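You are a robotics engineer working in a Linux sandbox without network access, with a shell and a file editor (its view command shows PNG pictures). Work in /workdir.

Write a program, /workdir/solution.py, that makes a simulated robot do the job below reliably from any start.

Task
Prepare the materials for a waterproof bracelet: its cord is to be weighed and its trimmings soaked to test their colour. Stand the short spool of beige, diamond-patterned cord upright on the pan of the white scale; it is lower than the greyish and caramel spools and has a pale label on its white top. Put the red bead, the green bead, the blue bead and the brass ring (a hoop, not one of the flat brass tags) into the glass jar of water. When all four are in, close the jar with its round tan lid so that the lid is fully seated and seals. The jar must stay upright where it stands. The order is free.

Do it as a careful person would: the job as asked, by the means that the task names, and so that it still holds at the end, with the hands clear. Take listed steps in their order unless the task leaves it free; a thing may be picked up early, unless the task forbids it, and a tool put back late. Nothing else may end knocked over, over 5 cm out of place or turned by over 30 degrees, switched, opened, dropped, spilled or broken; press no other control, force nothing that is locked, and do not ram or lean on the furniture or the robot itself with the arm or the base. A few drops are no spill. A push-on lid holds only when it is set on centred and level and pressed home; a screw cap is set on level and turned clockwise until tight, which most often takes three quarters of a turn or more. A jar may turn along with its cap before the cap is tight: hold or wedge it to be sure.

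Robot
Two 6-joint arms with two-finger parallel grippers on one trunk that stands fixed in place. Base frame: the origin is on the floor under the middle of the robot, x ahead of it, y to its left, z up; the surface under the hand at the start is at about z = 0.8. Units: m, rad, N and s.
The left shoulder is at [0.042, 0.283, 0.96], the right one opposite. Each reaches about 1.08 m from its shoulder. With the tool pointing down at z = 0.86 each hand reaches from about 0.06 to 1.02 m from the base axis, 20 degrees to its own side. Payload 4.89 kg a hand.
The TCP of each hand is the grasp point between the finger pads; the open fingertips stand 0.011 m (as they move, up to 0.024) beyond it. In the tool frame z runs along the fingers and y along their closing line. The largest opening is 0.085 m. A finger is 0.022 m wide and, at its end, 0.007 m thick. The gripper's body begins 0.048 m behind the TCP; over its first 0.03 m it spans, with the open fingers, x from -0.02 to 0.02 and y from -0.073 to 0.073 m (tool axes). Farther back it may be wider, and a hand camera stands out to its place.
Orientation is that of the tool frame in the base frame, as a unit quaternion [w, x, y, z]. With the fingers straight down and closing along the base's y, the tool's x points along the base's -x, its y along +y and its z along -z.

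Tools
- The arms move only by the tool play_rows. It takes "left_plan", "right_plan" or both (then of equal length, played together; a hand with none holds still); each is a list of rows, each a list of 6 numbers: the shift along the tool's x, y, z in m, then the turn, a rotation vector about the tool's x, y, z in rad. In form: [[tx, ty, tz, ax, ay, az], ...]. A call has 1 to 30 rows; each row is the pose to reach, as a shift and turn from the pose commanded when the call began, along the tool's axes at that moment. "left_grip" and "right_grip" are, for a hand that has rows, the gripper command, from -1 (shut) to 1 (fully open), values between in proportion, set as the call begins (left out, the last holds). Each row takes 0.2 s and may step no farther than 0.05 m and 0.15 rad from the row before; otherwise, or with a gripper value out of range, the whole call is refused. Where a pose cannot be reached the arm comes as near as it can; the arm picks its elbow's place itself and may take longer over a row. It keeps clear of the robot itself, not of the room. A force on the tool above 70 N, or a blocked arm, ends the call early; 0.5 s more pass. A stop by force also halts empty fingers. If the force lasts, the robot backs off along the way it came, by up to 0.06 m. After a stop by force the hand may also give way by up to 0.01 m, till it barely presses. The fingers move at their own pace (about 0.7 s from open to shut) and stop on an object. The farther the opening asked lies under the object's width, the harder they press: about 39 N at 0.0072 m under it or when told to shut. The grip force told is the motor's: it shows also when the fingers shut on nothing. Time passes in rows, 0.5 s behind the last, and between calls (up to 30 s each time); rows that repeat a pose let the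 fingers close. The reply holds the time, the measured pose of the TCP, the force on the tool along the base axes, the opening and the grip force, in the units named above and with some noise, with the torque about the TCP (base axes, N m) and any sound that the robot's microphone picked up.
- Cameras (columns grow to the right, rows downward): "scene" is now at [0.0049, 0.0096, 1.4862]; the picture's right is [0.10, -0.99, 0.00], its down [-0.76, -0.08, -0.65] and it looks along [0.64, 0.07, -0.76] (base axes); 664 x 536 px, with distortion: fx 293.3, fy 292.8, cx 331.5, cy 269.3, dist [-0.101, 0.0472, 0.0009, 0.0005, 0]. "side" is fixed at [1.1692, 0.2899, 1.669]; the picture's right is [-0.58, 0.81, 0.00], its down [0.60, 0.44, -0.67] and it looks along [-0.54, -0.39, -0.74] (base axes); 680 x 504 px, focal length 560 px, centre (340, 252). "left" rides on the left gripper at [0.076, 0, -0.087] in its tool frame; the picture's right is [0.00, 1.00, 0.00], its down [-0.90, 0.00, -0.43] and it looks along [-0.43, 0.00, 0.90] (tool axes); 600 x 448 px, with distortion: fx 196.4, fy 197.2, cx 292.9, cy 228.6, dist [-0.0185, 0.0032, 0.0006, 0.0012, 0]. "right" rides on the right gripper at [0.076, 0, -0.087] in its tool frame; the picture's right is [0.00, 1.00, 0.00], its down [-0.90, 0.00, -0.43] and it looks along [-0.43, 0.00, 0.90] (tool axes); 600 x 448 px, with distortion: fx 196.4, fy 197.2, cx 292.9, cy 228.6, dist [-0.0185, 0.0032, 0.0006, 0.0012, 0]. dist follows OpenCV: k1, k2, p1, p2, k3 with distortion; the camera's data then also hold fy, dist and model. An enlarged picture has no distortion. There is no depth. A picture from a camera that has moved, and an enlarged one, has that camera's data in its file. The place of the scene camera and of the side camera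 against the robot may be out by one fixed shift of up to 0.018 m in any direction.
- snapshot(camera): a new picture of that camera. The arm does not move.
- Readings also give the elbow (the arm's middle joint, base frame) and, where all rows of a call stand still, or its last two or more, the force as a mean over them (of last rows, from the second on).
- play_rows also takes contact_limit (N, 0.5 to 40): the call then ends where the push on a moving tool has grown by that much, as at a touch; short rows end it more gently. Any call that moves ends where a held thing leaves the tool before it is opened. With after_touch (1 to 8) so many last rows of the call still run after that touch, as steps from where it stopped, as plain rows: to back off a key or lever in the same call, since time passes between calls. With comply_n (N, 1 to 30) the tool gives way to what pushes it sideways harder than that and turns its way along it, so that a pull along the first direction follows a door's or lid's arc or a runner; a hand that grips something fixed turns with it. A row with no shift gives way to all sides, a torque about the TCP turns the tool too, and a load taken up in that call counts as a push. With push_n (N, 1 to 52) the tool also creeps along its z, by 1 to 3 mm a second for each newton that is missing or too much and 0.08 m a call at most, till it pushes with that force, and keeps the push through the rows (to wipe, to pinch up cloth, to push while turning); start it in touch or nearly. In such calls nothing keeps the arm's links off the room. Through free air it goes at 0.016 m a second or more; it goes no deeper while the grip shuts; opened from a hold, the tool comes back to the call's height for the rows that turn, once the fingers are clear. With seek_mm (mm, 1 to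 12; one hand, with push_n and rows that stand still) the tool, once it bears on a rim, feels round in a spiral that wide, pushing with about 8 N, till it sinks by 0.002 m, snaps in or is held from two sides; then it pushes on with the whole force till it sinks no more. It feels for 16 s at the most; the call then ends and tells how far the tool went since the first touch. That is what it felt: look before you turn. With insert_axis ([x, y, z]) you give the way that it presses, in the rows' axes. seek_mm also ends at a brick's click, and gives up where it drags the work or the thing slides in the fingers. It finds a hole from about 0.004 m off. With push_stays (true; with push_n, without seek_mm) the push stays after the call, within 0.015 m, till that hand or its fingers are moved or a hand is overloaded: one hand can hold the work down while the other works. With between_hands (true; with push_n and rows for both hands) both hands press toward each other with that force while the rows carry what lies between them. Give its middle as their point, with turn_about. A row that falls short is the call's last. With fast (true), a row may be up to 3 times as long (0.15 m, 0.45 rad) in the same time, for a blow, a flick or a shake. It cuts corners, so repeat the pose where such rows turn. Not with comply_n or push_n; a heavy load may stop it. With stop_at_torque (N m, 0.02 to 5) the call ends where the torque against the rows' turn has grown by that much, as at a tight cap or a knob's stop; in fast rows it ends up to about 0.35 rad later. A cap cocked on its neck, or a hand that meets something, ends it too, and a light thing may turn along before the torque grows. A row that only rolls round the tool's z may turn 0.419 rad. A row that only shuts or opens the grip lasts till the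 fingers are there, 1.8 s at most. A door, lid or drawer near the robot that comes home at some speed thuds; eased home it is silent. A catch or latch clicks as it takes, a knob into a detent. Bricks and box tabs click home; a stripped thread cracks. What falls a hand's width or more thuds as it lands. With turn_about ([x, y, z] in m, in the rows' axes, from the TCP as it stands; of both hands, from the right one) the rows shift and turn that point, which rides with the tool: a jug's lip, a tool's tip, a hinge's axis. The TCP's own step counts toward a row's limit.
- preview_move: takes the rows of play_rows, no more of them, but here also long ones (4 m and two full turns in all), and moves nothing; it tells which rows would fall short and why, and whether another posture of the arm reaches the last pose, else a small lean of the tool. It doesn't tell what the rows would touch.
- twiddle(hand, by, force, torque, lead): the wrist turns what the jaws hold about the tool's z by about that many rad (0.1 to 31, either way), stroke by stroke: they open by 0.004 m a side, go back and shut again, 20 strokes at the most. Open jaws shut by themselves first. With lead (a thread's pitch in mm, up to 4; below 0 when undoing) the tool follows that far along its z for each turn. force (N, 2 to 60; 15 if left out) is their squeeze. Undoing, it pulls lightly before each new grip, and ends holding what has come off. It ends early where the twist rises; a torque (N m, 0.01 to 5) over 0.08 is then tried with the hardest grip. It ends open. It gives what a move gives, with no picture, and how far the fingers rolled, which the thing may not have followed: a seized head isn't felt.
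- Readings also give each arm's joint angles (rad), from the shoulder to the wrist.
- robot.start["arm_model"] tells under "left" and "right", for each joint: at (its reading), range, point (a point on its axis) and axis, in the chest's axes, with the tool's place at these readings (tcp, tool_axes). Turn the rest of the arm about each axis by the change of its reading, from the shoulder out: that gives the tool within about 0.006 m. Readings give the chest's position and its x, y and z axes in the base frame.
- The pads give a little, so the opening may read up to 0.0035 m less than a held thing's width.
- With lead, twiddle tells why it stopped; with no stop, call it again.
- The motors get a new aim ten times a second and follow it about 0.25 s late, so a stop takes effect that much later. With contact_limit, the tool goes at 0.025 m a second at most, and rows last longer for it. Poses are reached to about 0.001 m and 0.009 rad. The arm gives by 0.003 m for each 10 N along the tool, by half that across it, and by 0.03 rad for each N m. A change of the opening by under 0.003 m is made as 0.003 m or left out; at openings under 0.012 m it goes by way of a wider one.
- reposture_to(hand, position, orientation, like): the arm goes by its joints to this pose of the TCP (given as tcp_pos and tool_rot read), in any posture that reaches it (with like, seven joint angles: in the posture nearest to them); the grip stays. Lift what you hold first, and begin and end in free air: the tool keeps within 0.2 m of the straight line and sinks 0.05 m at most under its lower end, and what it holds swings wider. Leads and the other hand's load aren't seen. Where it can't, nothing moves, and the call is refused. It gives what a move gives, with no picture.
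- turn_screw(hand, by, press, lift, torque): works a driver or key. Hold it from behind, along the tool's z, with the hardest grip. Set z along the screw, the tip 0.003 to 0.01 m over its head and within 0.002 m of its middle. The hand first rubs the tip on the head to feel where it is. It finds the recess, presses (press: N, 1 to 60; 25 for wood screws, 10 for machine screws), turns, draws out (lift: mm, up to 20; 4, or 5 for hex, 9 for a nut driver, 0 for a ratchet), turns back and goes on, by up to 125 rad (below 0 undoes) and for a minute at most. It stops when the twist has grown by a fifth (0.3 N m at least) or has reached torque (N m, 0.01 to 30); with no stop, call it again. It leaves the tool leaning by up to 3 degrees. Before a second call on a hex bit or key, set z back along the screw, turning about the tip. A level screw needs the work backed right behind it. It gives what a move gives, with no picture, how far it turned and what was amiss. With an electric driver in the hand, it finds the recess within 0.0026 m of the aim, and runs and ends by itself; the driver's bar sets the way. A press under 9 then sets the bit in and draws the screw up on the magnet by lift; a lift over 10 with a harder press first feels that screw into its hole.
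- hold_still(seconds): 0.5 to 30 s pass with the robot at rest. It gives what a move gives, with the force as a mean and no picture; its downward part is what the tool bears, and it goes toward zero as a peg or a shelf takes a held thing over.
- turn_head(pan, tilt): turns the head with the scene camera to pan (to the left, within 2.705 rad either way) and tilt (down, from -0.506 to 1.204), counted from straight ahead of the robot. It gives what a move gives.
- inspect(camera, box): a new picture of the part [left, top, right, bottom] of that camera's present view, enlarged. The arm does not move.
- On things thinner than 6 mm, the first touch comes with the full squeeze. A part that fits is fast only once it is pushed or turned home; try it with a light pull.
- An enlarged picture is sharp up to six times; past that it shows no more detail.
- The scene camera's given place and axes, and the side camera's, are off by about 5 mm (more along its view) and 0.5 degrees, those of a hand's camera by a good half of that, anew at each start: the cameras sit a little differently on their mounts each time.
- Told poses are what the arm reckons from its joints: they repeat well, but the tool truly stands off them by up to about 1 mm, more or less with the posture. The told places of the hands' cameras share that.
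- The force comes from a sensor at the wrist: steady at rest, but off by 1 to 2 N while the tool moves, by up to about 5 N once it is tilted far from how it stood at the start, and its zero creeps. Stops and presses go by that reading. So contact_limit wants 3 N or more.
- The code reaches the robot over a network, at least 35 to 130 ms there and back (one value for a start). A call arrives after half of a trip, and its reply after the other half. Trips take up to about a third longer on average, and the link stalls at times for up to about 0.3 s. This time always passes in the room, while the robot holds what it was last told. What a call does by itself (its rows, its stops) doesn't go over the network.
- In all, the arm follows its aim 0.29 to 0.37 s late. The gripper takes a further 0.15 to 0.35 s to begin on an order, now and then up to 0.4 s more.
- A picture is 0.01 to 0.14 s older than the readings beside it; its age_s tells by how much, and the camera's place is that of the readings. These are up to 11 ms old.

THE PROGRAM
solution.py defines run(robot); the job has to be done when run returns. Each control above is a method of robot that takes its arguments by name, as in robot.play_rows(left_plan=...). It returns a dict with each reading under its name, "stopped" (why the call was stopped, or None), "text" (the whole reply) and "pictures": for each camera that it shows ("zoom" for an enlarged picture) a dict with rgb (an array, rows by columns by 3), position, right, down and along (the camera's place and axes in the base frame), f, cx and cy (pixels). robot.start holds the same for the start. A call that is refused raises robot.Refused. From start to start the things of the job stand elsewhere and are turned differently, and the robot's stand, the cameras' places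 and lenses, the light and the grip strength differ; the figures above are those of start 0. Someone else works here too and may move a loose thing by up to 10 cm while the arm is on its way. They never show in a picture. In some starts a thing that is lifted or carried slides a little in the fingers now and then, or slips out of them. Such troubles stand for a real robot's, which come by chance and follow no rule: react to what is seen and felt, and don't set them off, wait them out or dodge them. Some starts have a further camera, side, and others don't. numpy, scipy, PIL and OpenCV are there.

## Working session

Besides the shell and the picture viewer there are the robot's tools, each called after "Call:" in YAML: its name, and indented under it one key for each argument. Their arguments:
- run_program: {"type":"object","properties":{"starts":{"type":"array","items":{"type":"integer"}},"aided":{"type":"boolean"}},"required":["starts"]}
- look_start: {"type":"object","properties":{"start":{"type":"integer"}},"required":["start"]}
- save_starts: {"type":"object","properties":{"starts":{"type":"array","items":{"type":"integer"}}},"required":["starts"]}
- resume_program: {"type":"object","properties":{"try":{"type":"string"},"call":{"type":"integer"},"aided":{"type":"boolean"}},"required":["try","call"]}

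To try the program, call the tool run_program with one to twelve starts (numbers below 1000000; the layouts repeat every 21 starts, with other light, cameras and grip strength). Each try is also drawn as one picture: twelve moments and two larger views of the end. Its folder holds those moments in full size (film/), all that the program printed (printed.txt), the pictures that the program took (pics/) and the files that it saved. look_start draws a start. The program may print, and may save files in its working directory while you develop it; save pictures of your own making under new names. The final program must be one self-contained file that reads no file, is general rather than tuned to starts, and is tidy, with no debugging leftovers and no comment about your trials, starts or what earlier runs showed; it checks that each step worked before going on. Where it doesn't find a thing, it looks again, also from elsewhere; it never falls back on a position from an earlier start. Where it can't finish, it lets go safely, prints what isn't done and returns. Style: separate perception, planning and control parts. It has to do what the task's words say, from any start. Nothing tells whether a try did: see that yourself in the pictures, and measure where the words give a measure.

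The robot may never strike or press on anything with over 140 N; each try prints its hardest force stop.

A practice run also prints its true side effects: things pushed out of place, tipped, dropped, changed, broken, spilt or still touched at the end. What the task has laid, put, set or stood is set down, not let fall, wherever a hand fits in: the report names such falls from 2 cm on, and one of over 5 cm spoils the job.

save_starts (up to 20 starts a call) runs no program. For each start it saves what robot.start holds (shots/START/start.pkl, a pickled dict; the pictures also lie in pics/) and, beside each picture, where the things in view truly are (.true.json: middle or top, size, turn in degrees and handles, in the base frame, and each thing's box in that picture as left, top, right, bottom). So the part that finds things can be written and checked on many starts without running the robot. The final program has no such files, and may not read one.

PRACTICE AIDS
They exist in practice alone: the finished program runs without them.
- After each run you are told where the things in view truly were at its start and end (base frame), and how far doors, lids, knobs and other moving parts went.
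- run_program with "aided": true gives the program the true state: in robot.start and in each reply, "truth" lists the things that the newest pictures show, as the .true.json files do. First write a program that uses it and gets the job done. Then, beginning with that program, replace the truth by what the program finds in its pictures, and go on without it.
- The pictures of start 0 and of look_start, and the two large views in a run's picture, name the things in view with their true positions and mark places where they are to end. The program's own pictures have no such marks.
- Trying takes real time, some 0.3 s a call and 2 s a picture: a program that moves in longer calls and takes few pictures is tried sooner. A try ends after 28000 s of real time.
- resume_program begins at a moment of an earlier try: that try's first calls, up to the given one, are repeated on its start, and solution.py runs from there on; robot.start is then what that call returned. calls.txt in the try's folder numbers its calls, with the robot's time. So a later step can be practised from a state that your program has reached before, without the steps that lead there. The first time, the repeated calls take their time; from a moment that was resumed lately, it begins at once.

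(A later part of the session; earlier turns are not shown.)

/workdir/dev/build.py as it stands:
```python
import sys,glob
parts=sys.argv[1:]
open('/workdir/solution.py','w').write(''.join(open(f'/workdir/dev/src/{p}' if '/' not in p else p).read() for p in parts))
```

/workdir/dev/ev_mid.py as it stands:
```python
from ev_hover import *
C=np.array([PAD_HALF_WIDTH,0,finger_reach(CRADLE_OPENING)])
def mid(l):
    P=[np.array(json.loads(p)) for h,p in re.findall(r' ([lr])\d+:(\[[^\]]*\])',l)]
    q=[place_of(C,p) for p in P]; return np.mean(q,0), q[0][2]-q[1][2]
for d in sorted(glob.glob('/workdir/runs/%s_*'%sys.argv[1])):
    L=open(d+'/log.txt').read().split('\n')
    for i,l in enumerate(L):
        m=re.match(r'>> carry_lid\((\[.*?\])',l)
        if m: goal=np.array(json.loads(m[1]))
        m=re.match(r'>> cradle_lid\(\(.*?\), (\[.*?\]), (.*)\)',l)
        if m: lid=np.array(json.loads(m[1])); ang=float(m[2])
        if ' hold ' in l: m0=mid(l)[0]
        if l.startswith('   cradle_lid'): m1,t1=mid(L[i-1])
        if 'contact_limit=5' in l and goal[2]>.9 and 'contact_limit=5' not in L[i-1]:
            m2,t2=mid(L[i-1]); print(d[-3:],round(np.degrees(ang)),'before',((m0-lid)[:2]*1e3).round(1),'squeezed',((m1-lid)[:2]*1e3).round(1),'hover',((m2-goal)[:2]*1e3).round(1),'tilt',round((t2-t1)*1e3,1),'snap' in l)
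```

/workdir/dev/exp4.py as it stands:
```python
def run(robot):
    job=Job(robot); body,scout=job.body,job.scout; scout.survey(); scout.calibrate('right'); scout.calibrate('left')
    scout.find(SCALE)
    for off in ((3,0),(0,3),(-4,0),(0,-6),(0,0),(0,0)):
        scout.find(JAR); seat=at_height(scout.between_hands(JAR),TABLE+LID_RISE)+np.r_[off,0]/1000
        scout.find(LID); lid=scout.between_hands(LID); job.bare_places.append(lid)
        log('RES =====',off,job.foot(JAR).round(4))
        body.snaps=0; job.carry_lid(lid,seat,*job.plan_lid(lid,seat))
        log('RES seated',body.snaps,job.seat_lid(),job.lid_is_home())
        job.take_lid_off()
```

Call:
run_program:
  starts: [110,109]
  aided: true

```text
start 110: the program ran to its end; ended at 1377 s after 715 calls; force stops 0; side effects: none; picture: runs/023_start110/film.png
truly, at the start (base frame, m): beige diamond cord spool middle [0.876, 0.111, 0.843], turned 0.0 degrees; scale pan top [0.828, -0.275, 0.844], turned -90.0 degrees; red bead middle [0.555, 0.296, 0.808], turned 11.0 degrees; glass storage jar middle [0.604, -0.032, 0.857], turned 155.0 degrees; green bead middle [0.614, 0.295, 0.808], turned -49.0 degrees; blue bead middle [0.403, -0.12, 0.808], turned -18.0 degrees; brass lead ring middle [0.396, 0.056, 0.802], turned 120.0 degrees; lid middle [0.55, -0.18, 0.813], turned -90.0 degrees; scale's ON key middle [0.713, -0.285, 0.838], slid to -0.0 (shut 0.0, open 0.004); scale's ZERO key middle [0.713, -0.313, 0.838], slid to -0.0 (shut 0.0, open 0.004); scale's gram and metre key middle [0.713, -0.341, 0.838], slid to -0.0 (shut 0.0, open 0.004); pink camouflage cord spool middle [0.728, 0.218, 0.859], turned -63.0 degrees; cord scale middle [0.795, -0.275, 0.815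], turned -90.0 degrees; white cord spool middle [0.747, 0.366, 0.856], turned -90.0 degrees; scale pan middle [0.828, -0.275, 0.841], slid to -0.0 (shut -0.002, open 0.008); pink camouflage cord end middle [0.784, 0.222, 0.804]
truly, at the end (base frame, m): beige diamond cord spool middle [0.876, 0.111, 0.843], turned 0.0 degrees; scale pan top [0.828, -0.275, 0.844], turned -90.0 degrees; red bead middle [0.555, 0.296, 0.808], turned 11.0 degrees; glass storage jar middle [0.604, -0.036, 0.857], turned 154.0 degrees; green bead middle [0.614, 0.295, 0.808], turned -49.0 degrees; blue bead middle [0.403, -0.12, 0.808], turned -18.0 degrees; brass lead ring middle [0.396, 0.056, 0.802], turned 120.0 degrees; sealer's switch middle [0.732, -0.554, 0.858], slid to 0.0 (shut 0.0, open 0.016); press lever middle [0.83, -0.805, 1.07], turned to -0.0 degrees (shut 0.0, open 72.0); sealer's wire guard middle [0.797, -0.525, 0.882], turned to -0.0 degrees (shut 0.0, open 105.0); press ram middle [0.795, -0.77, 0.93], slid to 0.0 (shut -0.001, open 0.024)
truly, parts that move: scale's ON key slides from 0 (shut) to 4 (open) mm: -0 at the start, -0 to -0 on the way, -0 at the end; scale's ZERO key slides from 0 (shut) to 4 (open) mm: -0 at the start, -0 to -0 on the way, -0 at the end; scale's gram and metre key slides from 0 (shut) to 4 (open) mm: -0 at the start, -0 to -0 on the way, -0 at the end; scale pan slides from -2 (shut) to 8 (open) mm: -0 at the start, -0 to -0 on the way, -0 at the end; sealer's switch slides from 0 (shut) to 16 (open) mm: 0 at the start, 0 to 0 on the way, 0 at the end; press lever turns from 0 (shut) to 72 (open) degrees: -0 at the start, -0 to -0 on the way, -0 at the end; sealer's wire guard turns from 0 (shut) to 105 (open) degrees: -0 at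 the start, -0 to -0 on the way, -0 at the end; press ram slides from -1 (shut) to 24 (open) mm: 0 at the start, 0 to 0 on the way, 0 at the end

start 109: the program ran to its end; ended at 1324 s after 713 calls; force stops 0; side effects: none; picture: runs/023_start109/film.png
truly, at the start (base frame, m): beige diamond cord spool middle [0.96, -0.009, 0.843], turned -93.0 degrees; scale pan top [0.928, -0.375, 0.844], turned -90.0 degrees; red bead middle [0.519, 0.062, 0.808], turned 132.0 degrees; glass storage jar middle [0.819, -0.161, 0.857], turned 47.0 degrees; green bead middle [0.607, 0.38, 0.808], turned -151.0 degrees; blue bead middle [0.588, 0.138, 0.808], turned 49.0 degrees; brass lead ring middle [0.612, -0.012, 0.802], turned 67.0 degrees; lid middle [0.65, -0.28, 0.813], turned -90.0 degrees
truly, at the end (base frame, m): beige diamond cord spool middle [0.96, -0.009, 0.843], turned -93.0 degrees; scale pan top [0.928, -0.375, 0.844], turned -90.0 degrees; red bead middle [0.519, 0.062, 0.808], turned 132.0 degrees; glass storage jar middle [0.823, -0.165, 0.857], turned 46.0 degrees; green bead middle [0.607, 0.38, 0.808], turned -151.0 degrees; blue bead middle [0.588, 0.138, 0.808], turned 49.0 degrees; brass lead ring middle [0.612, -0.012, 0.802], turned 67.0 degrees
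truly, parts that move: scale's ON key slides from 0 (shut) to 4 (open) mm: -0 at the start, -0 to -0 on the way, -0 at the end; scale's ZERO key slides from 0 (shut) to 4 (open) mm: -0 at the start, -0 to -0 on the way, -0 at the end; scale's gram and metre key slides from 0 (shut) to 4 (open) mm: -0 at the start, -0 to -0 on the way, -0 at the end; scale pan slides from -2 (shut) to 8 (open) mm: -0 at the start, -0 to -0 on the way, -0 at the end; sealer's wire guard turns from 0 (shut) to 105 (open) degrees: -0 at the start, -0 to -0 on the way, -0 at the end; sealer's switch slides from 0 (shut) to 16 (open) mm: 0 at the start, 0 to 0 on the way, 0 at the end; jig's thumb screw turns from 0 (shut) to 90 (open) degrees: 0 at the start, 0 to 0 on the way, 0 at the end; jig's sliding post slides from 0 (shut) to 80 (open) mm: 0 at the start, 0 to 0 on the way, 0 at the end
```

```bash
cd /workdir/runs; for s in 110 109; do echo "## $s"; grep -E "^(RES|!!|Trace|.*Error|>> nudge)|touch_lid\(\) ->|spot\(lid.*0.9055\], 0.0300|limit=32" 023_start$s/log.txt | sed -E 's/.*limit=32.*(heard: [a-z]+).*/press \1/; s/.*limit=32.*/press/; s/.*spot.*View, \(\[([^,]*), ([^,]*),.*/seen \1 \2/; s/ *touch_lid\(\) -> \([a-z]+, (.*)\)/T\1/' | tr '\n' ';' | sed 's/RES =====/\n/g'; echo; done; python3 ../dev/ev_mid.py 023 2>&1 | tail -3
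```

```text
## 110

 (3, 0) [ 0.6031 -0.0333  0.8   ];seen 0.606 -0.0334;T0.0054;>> nudge_lid(right);seen 0.6029 -0.0331;T0.0053;>> nudge_lid(right);seen 0.6032 -0.0337;T0.0053;>> nudge_lid(right);seen 0.6036 -0.0337;T0.0048;>> nudge_lid(right);RES seated 0 False False;seen 0.6036 -0.0335;seen 0.6038 -0.0333;
 (0, 3) [ 0.6018 -0.0349  0.8   ];seen 0.602 -0.0306;T0.0058;>> nudge_lid(right);seen 0.6024 -0.0358;T0.0069;>> nudge_lid(right);seen 0.6019 -0.0348;T0.0069;>> nudge_lid(right);seen 0.6012 -0.0356;T0.0063;>> nudge_lid(right);RES seated 0 False False;seen 0.6014 -0.0354;seen 0.5998 -0.034;
 (-4, 0) [ 0.6006 -0.0402  0.8   ];seen 0.5972 -0.0401;T0.0058;>> nudge_lid(right);seen 0.599 -0.0399;T0.0060;>> nudge_lid(right);seen 0.5991 -0.0399;T0.0058;>> nudge_lid(right);seen 0.5994 -0.0397;T0.0059;>> nudge_lid(right);RES seated 0 False False;seen 0.5996 -0.0399;seen 0.5969 -0.0394;
 (0, -6) [ 0.6021 -0.0397  0.8   ];seen 0.6019 -0.0445;T0.0055;>> nudge_lid(right);seen 0.6024 -0.0417;T0.0072;>> nudge_lid(right);seen 0.6024 -0.041;T0.0074;>> nudge_lid(right);seen 0.6024 -0.0408;T0.0070;>> nudge_lid(right);RES seated 0 False False;seen 0.6026 -0.0408;seen 0.6041 -0.0409;
 (0, 0) [ 0.6026 -0.0362  0.8   ];seen 0.6022 -0.0362;T-0.0014;press;T-0.0016;RES seated 1 True True;seen 0.602 -0.0366;seen 0.6028 -0.0364;
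 (0, 0) [ 0.603  -0.0366  0.8   ];seen 0.603 -0.0365;T-0.0015;press;T-0.0014;RES seated 1 True True;seen 0.6026 -0.0366;seen 0.6034 -0.0365;
## 109

 (3, 0) [ 0.82   -0.1631  0.8   ];seen 0.823 -0.1635;T0.0058;>> nudge_lid(right);seen 0.8217 -0.1633;T0.0059;>> nudge_lid(right);seen 0.8211 -0.163;T0.0060;>> nudge_lid(right);seen 0.8203 -0.1633;T0.0058;>> nudge_lid(right);RES seated 0 False False;seen 0.8202 -0.1634;seen 0.8211 -0.1626;
 (0, 3) [ 0.8179 -0.1642  0.8   ];seen 0.8167 -0.1625;T0.0056;>> nudge_lid(right);seen 0.8182 -0.1644;T0.0003;press heard: snap;T-0.0010;RES seated 0 True True;seen 0.8178 -0.1643;seen 0.8176 -0.1642;
 (-4, 0) [ 0.8187 -0.1662  0.8   ];seen 0.8156 -0.1667;T0.0062;>> nudge_lid(right);seen 0.8171 -0.1666;T0.0060;>> nudge_lid(right);seen 0.8173 -0.1663;T0.0060;>> nudge_lid(right);seen 0.8177 -0.1662;T0.0061;>> nudge_lid(right);RES seated 0 False False;seen 0.8177 -0.1661;seen 0.8165 -0.1648;
 (0, -6) [ 0.8214 -0.1666  0.8   ];seen 0.8217 -0.1709;T0.0079;>> nudge_lid(right);seen 0.8219 -0.1679;T0.0075;>> nudge_lid(right);seen 0.8223 -0.1676;T0.0074;>> nudge_lid(right);seen 0.8221 -0.1675;T0.0073;>> nudge_lid(right);RES seated 0 False False;seen 0.822 -0.1675;seen 0.8219 -0.1667;
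 (0, 0) [ 0.8219 -0.1638  0.8   ];seen 0.822 -0.1641;T0.0001;press heard: snap;T-0.0011;RES seated 0 True True;seen 0.8221 -0.1637;seen 0.8218 -0.1637;
 (0, 0) [ 0.8228 -0.1652  0.8   ];seen 0.8228 -0.1654;T-0.0011;press;T-0.0010;RES seated 1 True True;seen 0.8227 -0.1655;seen 0.8229 -0.1652;
    q=[place_of(C,p) for p in P]; return np.mean(q,0), q[0][2]-q[1][2]
                                                       ~^^^
IndexError: list index out of range
```

```bash
cd /workdir; cat dev/mk.sh; wc -l dev/src/*; cat dev/trace.py; cat dev/src/52_job.py
```

```text
#!/bin/bash
cd /workdir/dev; python3 build.py $(cd src; ls [0-9]*.py) "$@" && python3 -c "
import ast,sys; ast.parse(open('/workdir/solution.py').read()); exec(open('/workdir/solution.py').read())" && wc -l /workdir/solution.py
   44 dev/src/00_head.py
   84 dev/src/10_geometry.py
   37 dev/src/20_camera.py
  268 dev/src/22_detect.py
  106 dev/src/24_recognise.py
  136 dev/src/30_planning.py
  164 dev/src/32_plans.py
  133 dev/src/40_control.py
  137 dev/src/50_scout.py
  326 dev/src/52_job.py
 1435 total


# ---- development tracing
import time as _time, traceback as _tb
def log(*a):
    with open('log.txt','a') as f: print(*a,file=f)
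def _note(o): return ' | '.join(l for l in o['text'].split('\n') if l and not any(l.startswith(x) for x in('left_','right_','time','chest','head','left joints','right joints')))
def _fmt(v):
    if isinstance(v,np.ndarray): return str(v.round(4).tolist()) if v.size<8 else f'<{v.shape}>'
    if isinstance(v,dict): return '{'+', '.join(f'{k}:{_fmt(x)}' for k,x in v.items())+'}'
    if isinstance(v,(tuple,list)): return '('+', '.join(_fmt(x) for x in v[:8])+')'
    if isinstance(v,float): return f'{v:.4f}'
    return v if isinstance(v,str) else str(v) if v is None or isinstance(v,(int,bool,np.bool_)) else type(v).__name__
_N=[0]
def _wrap(owner,name,pre=False):
    f=getattr(owner,name) if owner else globals()[name]
    def g(*a,**k):
        args=', '.join(_fmt(x) for x in a[1 if owner else 0:] if not isinstance(x,(Arm,list)) and not (isinstance(x,dict) and isinstance(next(iter(x.values()),0),Arm)))
        if pre: log(f'>> {name}({args})')
        try: r=f(*a,**k)
        except Trouble as e: log(f'!! {name}: {e}'); raise
        log(f'   {name}({args}) -> {_fmt(r)}'); return r
    setattr(owner,name,g) if owner else globals().__setitem__(name,g)
for _n in('weigh_spool','soak','close_jar','lid_is_home','spool_is_on_pan','cradle_lid','carry_lid','touch_lid','drag_lid','nudge_lid','centre_lid','take_lid_off'): _wrap(Job,_n,True)
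for _n in('spot','sees_in_jar','confirm_jar','between_hands'): _wrap(Scout,_n)
for _n in('fit_mount','plan_pick','plan_release','plan_carry','plan_cradle','spool_obstacles'): _wrap(None,_n)
_call=Body.call
def _c(self,control,**k):
    r=_call(self,control,**k); _N[0]+=1; o=self.reading
    hs=[h for h in HANDS if h+'_plan' in k] or HANDS
    log(f"      #{_N[0]} t={o['time']:.1f} {control[:4]} "+' '.join(f'{a}={v:.2f}' for a,v in k.items() if not a.endswith('plan'))+' '+' '.join(f"{h[0]}{len(k.get(h+'_plan',[]))}:{_fmt(self.pose(h))} F{o[h+'_force']} w{o[h+'_grip_width']}" for h in hs).replace(', ',',')+' '+_note(o)[:150])
    return r
Body.call=_c
_pic=Eyes.picture
def _p(self,name,*a):
    _N[0]+=1; log(f'      #{_N[0]} picture {name}'); return _pic(self,name,*a)
Eyes.picture=_p
_run=run
def run(robot):
    try: _run(robot)
    except Exception: log(_tb.format_exc()); raise


ATTEMPTS = 5
TRIMMINGS = (RING, *BEADS)
SQUEEZE, PRESS = 16, 32  # the forces with which the lid is held and pressed home


def attempt(goal, action):
    """The result of an action, or None if it ran into trouble."""
    try:
        return action()
    except Trouble as trouble:
        print(f"{goal}: {trouble}")
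        return None


def achieve(goal, act, check):
    """Tries a step until its check holds; returns whether it does."""
    for _ in range(ATTEMPTS):
        attempt(goal, act)
        if attempt(goal, check):
            return True
    return False


class Job:
    """The steps of the job, each with its check."""

    def __init__(self, robot):
        self.body = Body(robot)
        self.scout = Scout(self.body)
        self.bare_places = []  # where things have been taken off the table

    def foot(self, name):
        """Where a thing was last seen; one that is not known is looked for first."""
        if name not in self.scout.seen:
            self.scout.find(name)
        return self.scout.seen[name].foot

    def prepare(self):
        """Calibrates the hand cameras and measures what stands in the way."""
        scout = self.scout
        scout.survey()
        for hand in reversed(HANDS):
            achieve(f"{hand} camera calibrated", lambda: scout.calibrate(hand), lambda: hand in scout.calibrated)
        for name in (SCALE, JAR, SPOOL):
            attempt(f"{name} found", lambda: scout.find(name))
        if SPOOL in scout.seen:
            scout.map_spools()

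    def bear(self, hand, way, width, **options):
        """Carries a held thing along a way and makes sure that it is still held."""
        stopped = self.body.steer({hand: way}, **options)
        if stopped or not self.body.holds(hand, width):
            raise Trouble(stopped or "the thing slipped out of the fingers")

    # The spool

    def pinch_spool(self, hand, pinch):
        body = self.body
        body.travel({hand: body.arms[hand].within_reach(at_height(pinch, TRAVEL_HEIGHT))})
        body.grip(PINCH_OPENING, hand)
        body.move({hand: shifted(pinch, 0.02 * UP - 0.08 * tool_axes(pinch)[:, 2])})
        self.scout.confirm(SPOOL, hand)
        body.move({hand: shifted(pinch, 0.02 * UP)})
        body.settle({hand: shifted(pinch, 0.012 * UP)})
        if body.feel({hand: pinch}):
            raise Trouble("the finger missed the spool's bore")
        body.settle({hand: pinch})
        body.grip(PINCH_WIDTH - 0.012, hand)
        if not -0.002 < body.opening(hand) - PINCH_WIDTH < 0.0009:
            body.grip(PINCH_OPENING, hand)
            raise Trouble("the pinch does not sit on the spool")

    def weigh_spool(self):
        body, scout = self.body, self.scout
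        pan = self.foot(SCALE)
        scout.find(SPOOL)
        spool = scout.seen[SPOOL]
        goals = [pan] + [pan + np.r_[0.015 * heading(bearing(arm.base - pan)), 0.0] for arm in body.arms.values()]
        hand, grip, route, angles = plan_carry(body.arms, *spool, goals, scout.obstacles(SPOOL))
        way, floor = placed(grip, route, angles), TABLE
        self.pinch_spool(hand, placed(grip, spool.foot, angles[0]))
        try:
            self.bear(hand, way[:1], PINCH_WIDTH, step=0.006)
            self.bear(hand, way, PINCH_WIDTH, rounded=True)
            scout.seen[SPOOL], floor = Sighting(at_height(route[-1], PAN_TOP)), PAN_TOP
        finally:
            if body.holds(hand, PINCH_WIDTH):
                body.feel({hand: at_height(body.aim[hand], grip[2] + floor - 0.002)})
            body.grip(PINCH_OPENING, hand)
            body.move({hand: shifted(body.pose(hand), 0.03 * UP)}, GENTLE)

    def spool_is_on_pan(self):
        self.scout.find(SPOOL)
        if self.foot(SPOOL)[2] != PAN_TOP:
            return False
        self.scout.find(SCALE)
        return distance(self.foot(SPOOL), self.foot(SCALE)) < PAN_HALF - SPOOL_RADIUS

    # The trimmings

    def pick(self, name):
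        """Takes a bead or the ring off the table; returns the hand that holds it."""
        body, scout = self.body, self.scout
        view, width = scout.find(name), 2 * RADIUS[name]
        foot, opening = self.foot(name), width + 0.013
        hand = scout.nearest_hand(foot)
        stand = plan_pick(body.arms[hand], body.pose(hand), foot, opening, scout.obstacles(),
                          litter_round(view, foot, RADIUS[name]))
        body.grip(opening, hand)
        body.travel({hand: shifted(stand, 0.06 * UP)})
        stand = shifted(stand, scout.confirm(name, hand) - foot)
        body.settle({hand: shifted(stand, 0.025 * UP)})
        if not body.feel({hand: shifted(stand, 0.006 * UP)}, step=0.005):
            body.feel({hand: shifted(stand, -0.005 * UP)})
        if body.pose(hand)[2] > stand[2] + 0.002:
            raise Trouble("the fingers came down on something")
        if name in BEADS:  # the thin ring is taken with the fingertips on the table
            body.move({hand: shifted(body.pose(hand), 0.002 * UP)}, GENTLE)
        body.grip(width - 0.009, hand)
        if not body.holds(hand, width):
            body.grip(opening, hand)
            raise Trouble("the fingers did not close on it")
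        self.bare_places.append(foot)
        return hand

    def release_in_jar(self, hand, width, jar):
        body, scout, arm = self.body, self.scout, self.body.arms[hand]
        opening = width + 0.006
        release = plan_release(arm, body.pose(hand), jar, opening, scout.obstacles(JAR))
        above = at_height(release, JAR_RIM + 0.055)
        self.bear(hand, plan_transit(arm, body.pose(hand), above), width, step=BRISK)
        scout.confirm_jar(hand)
        body.settle({hand: at_height(release, JAR_RIM + 0.035)})
        if body.feel({hand: release}, 4, 0.005):
            raise Trouble("the hand stopped short in the jar's mouth")
        body.grip(opening, hand)
        body.move({hand: above})

    def soak(self, name):
        body, width, jar = self.body, 2 * RADIUS[name], self.foot(JAR)
        hand = self.pick(name)
        taken = body.pose(hand)
        try:
            self.release_in_jar(hand, width, jar)
        except Trouble:
            if body.holds(hand, width):
                body.travel({hand: shifted(taken, 0.02 * UP)})
                body.feel({hand: taken})
                body.grip(width + 0.006, hand)
            raise

    # The lid

    def cradle_lid(self, cradle, lid, angle):
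        """Squeezes the lid between the hands; returns their gap and a function that tells the squeeze."""
        body = self.body
        body.travel({})
        body.grip(CRADLE_OPENING, *HANDS)
        body.travel(cradle.poses(at_height(lid, TRAVEL_HEIGHT), angle, 0.05))
        body.move(cradle.poses(lid + 0.11 * UP, angle, CRADLE_GAP))
        body.move(cradle.poses(lid + 0.06 * UP, angle, CRADLE_GAP))
        self.scout.confirm(LID, self.scout.nearest_hand(lid))
        body.settle(cradle.poses(lid + 0.03 * UP, angle, CRADLE_GAP))
        if body.feel(cradle.poses(lid, angle, CRADLE_GAP), 4, 0.005):
            raise Trouble("a hand came down on something")
        body.settle(cradle.poses(lid, angle, 0.004))
        body.rest()
        free = {hand: body.force(hand) for hand in HANDS}

        def squeeze():
            return min(np.linalg.norm((body.force(hand) - free[hand])[:2]) for hand in HANDS)
        for gap in np.arange(-0.005, -0.0125, -0.001):
            body.steer(cradle.poses(lid, angle, gap), CREEPING)
            if squeeze() > SQUEEZE:
                return gap, squeeze
        raise Trouble("the lid is not between the hands")

    def carry_lid(self, lid, goal, cradle, route, angles):
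        """Carries the lid from where it lies to a place on the table or to its seat on the jar."""
        body = self.body
        try:
            gap, squeeze = self.cradle_lid(cradle, lid, angles[0])
            for place, angle, step in ((lid + 0.01 * UP, angles[0], 0.004), (route[0], angles[0], GENTLE),
                                       (route, angles, GENTLE), (goal + 0.016 * UP, angles[-1], GENTLE)):
                stopped = body.steer(cradle.poses(place, angle, gap), step, rounded=True)
                if squeeze() < SQUEEZE / 2:
                    raise Trouble("the lid slipped out of the hands")
                if stopped:
                    body.feel({hand: at_height(body.aim[hand], TABLE) for hand in HANDS}, 5)
                    raise Trouble(stopped)
            self.scout.seen[LID] = Sighting(goal)
            self.centre_lid(goal)
            body.feel({hand: shifted(body.aim[hand], -0.02 * UP) for hand in HANDS}, 5)
        finally:
            self.part_hands()

    def centre_lid(self, goal):
        """Takes out what the arms give under the squeeze, so that the held lid is level and over its goal."""
        body = self.body
        for _ in range(3):
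            corners = {hand: place_of(CRADLE_CORNER, body.pose(hand)) for hand in HANDS}
            middle = np.mean(list(corners.values()), axis=0)
            errors = {hand: np.r_[(goal - middle)[:2], middle[2] - corners[hand][2]] for hand in HANDS}
            if np.abs(list(errors.values())).max() < 0.0005:
                break
            body.steer({hand: shifted(body.aim[hand], errors[hand]) for hand in HANDS}, CREEPING)

    def part_hands(self):
        """Draws the leaning hands back from what they held, and parks them."""
        body = self.body
        apart = {hand: shifted(body.pose(hand), np.r_[-0.015 * heading(bearing(body.pose(hand)[4:])), 0.0])
                 for hand in HANDS}
        if body.steer(apart, 0.005):
            body.move(apart, 0.005)
        body.move({hand: at_height(apart[hand], max(apart[hand][2], TRAVEL_HEIGHT)) for hand in HANDS})
        body.travel({})

    def touch_lid(self):
        """Sets shut fingers on the middle of the lid; returns the hand and how far too high the lid lies."""
        body, lid = self.body, self.foot(LID)
        hand = self.scout.nearest_hand(lid)
        obstacles = self.scout.obstacles(LID) if lid[2] == TABLE else []
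        touch = plan_pick(body.arms[hand], body.pose(hand), lid, 0.0, obstacles, [], lid[2] + LID_TOP - TABLE)
        body.grip(0.0, hand)
        body.travel({hand: shifted(touch, 0.03 * UP)})
        body.settle({hand: shifted(touch, 0.02 * UP)})
        if not body.feel({hand: shifted(touch, -0.005 * UP)}):
            raise Trouble("the fingers did not meet the lid")
        return hand, body.pose(hand)[2] - touch[2]

    def drag_lid(self, place):
        """Slides the lid over the table under the fingertips."""
        body = self.body
        hand, _ = self.touch_lid()
        body.steer({hand: shifted(body.aim[hand], place - self.foot(LID))}, 0.008, push_n=6)
        body.move({hand: shifted(body.pose(hand), 0.03 * UP)}, GENTLE)
        self.scout.seen[LID] = Sighting(place)

    def plan_lid(self, lid, goal):
        return plan_cradle(self.body.arms, lid, goal, self.foot(JAR), self.scout.obstacles(LID, JAR))

    def put_lid_on(self):
        """Sets the lid on the jar, after sliding it to where both hands fit round it if need be."""
        scout = self.scout
        scout.find(JAR)
        seat = at_height(scout.between_hands(JAR), TABLE + LID_RISE)
        if not self.plan_lid(self.foot(LID), seat):
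            self.drag_lid(plan_drag(self.body.arms, self.foot(LID), self.bare_places, seat, scout.obstacles(LID, JAR)))
            scout.find(LID)
        lid = scout.between_hands(LID)
        plan = self.plan_lid(lid, seat)
        if not plan:
            raise Trouble("the two hands cannot get round the lid")
        self.bare_places.append(lid)
        self.body.snaps = 0
        self.carry_lid(lid, seat, *plan)

    def take_lid_off(self):
        """Lays a lid that will not go home back on the table."""
        self.scout.find(LID)
        for place in reversed(self.bare_places):
            plan = self.plan_lid(self.foot(LID), place)
            if plan:
                return self.carry_lid(self.foot(LID), place, *plan)
        raise Trouble("there is no place for the lid")

    def nudge_lid(self, hand):
        """Pushes a lid that rests on the rim sideways into the jar's mouth."""
        body = self.body
        way = plan_nudge(body.arms[hand], body.pose(hand), self.foot(LID), self.foot(JAR))
        if way is not None:
            body.move({hand: [shifted(body.pose(hand), 0.02 * UP), shifted(way[0], 0.035 * UP)]})
            body.feel({hand: way[0]}, step=0.005)
            body.settle({hand: way[0]})
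            body.feel({hand: way[1]}, 5)
            body.move({hand: [way[0], shifted(way[0], 0.035 * UP)]}, GENTLE)

    def seat_lid(self):
        """Presses the lid home once it lies in the jar's mouth; returns whether it has snapped in."""
        for _ in range(4):
            self.scout.find(LID)
            if not self.lid_is_on_jar():
                raise Trouble("the lid is not on the jar")
            hand, proud = self.touch_lid()
            if proud < 0.003:
                self.body.press(hand, PRESS)
                if self.body.snaps:
                    return True
            else:
                self.nudge_lid(hand)
        return False

    def lid_is_on_jar(self):
        return self.foot(LID)[2] > TABLE and distance(self.foot(LID), self.foot(JAR)) < JAR_RADIUS

    def close_jar(self):
        self.scout.find(LID)
        if not self.lid_is_on_jar():
            self.put_lid_on()
        if not self.seat_lid():
            self.take_lid_off()

    def lid_is_home(self):
        return self.body.snaps > 0 and self.lid_is_on_jar() and self.touch_lid()[1] < 0.002

    def do(self):
        """Does all steps; returns the goals that were not reached."""
        weighed, closed = "spool on the scale", "jar closed"
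        attempt("things found", self.prepare)
        done = {weighed: achieve(weighed, self.weigh_spool, self.spool_is_on_pan)}
        for name in TRIMMINGS:
            goal = f"{name} in the jar"
            done[goal] = achieve(goal, lambda: self.soak(name), lambda: self.scout.sees_in_jar(name))
        soaking = all(done[f"{name} in the jar"] for name in TRIMMINGS)
        done[closed] = soaking and achieve(closed, self.close_jar, self.lid_is_home)
        if not attempt(weighed, self.spool_is_on_pan):
            done[weighed] = achieve(weighed, self.weigh_spool, self.spool_is_on_pan)
        attempt("hands clear", lambda: self.body.travel({}))
        return [goal for goal, reached in done.items() if not reached]


def run(robot):
    undone = Job(robot).do()
    print("Not done: " + ", ".join(undone) if undone else "All done.")
```

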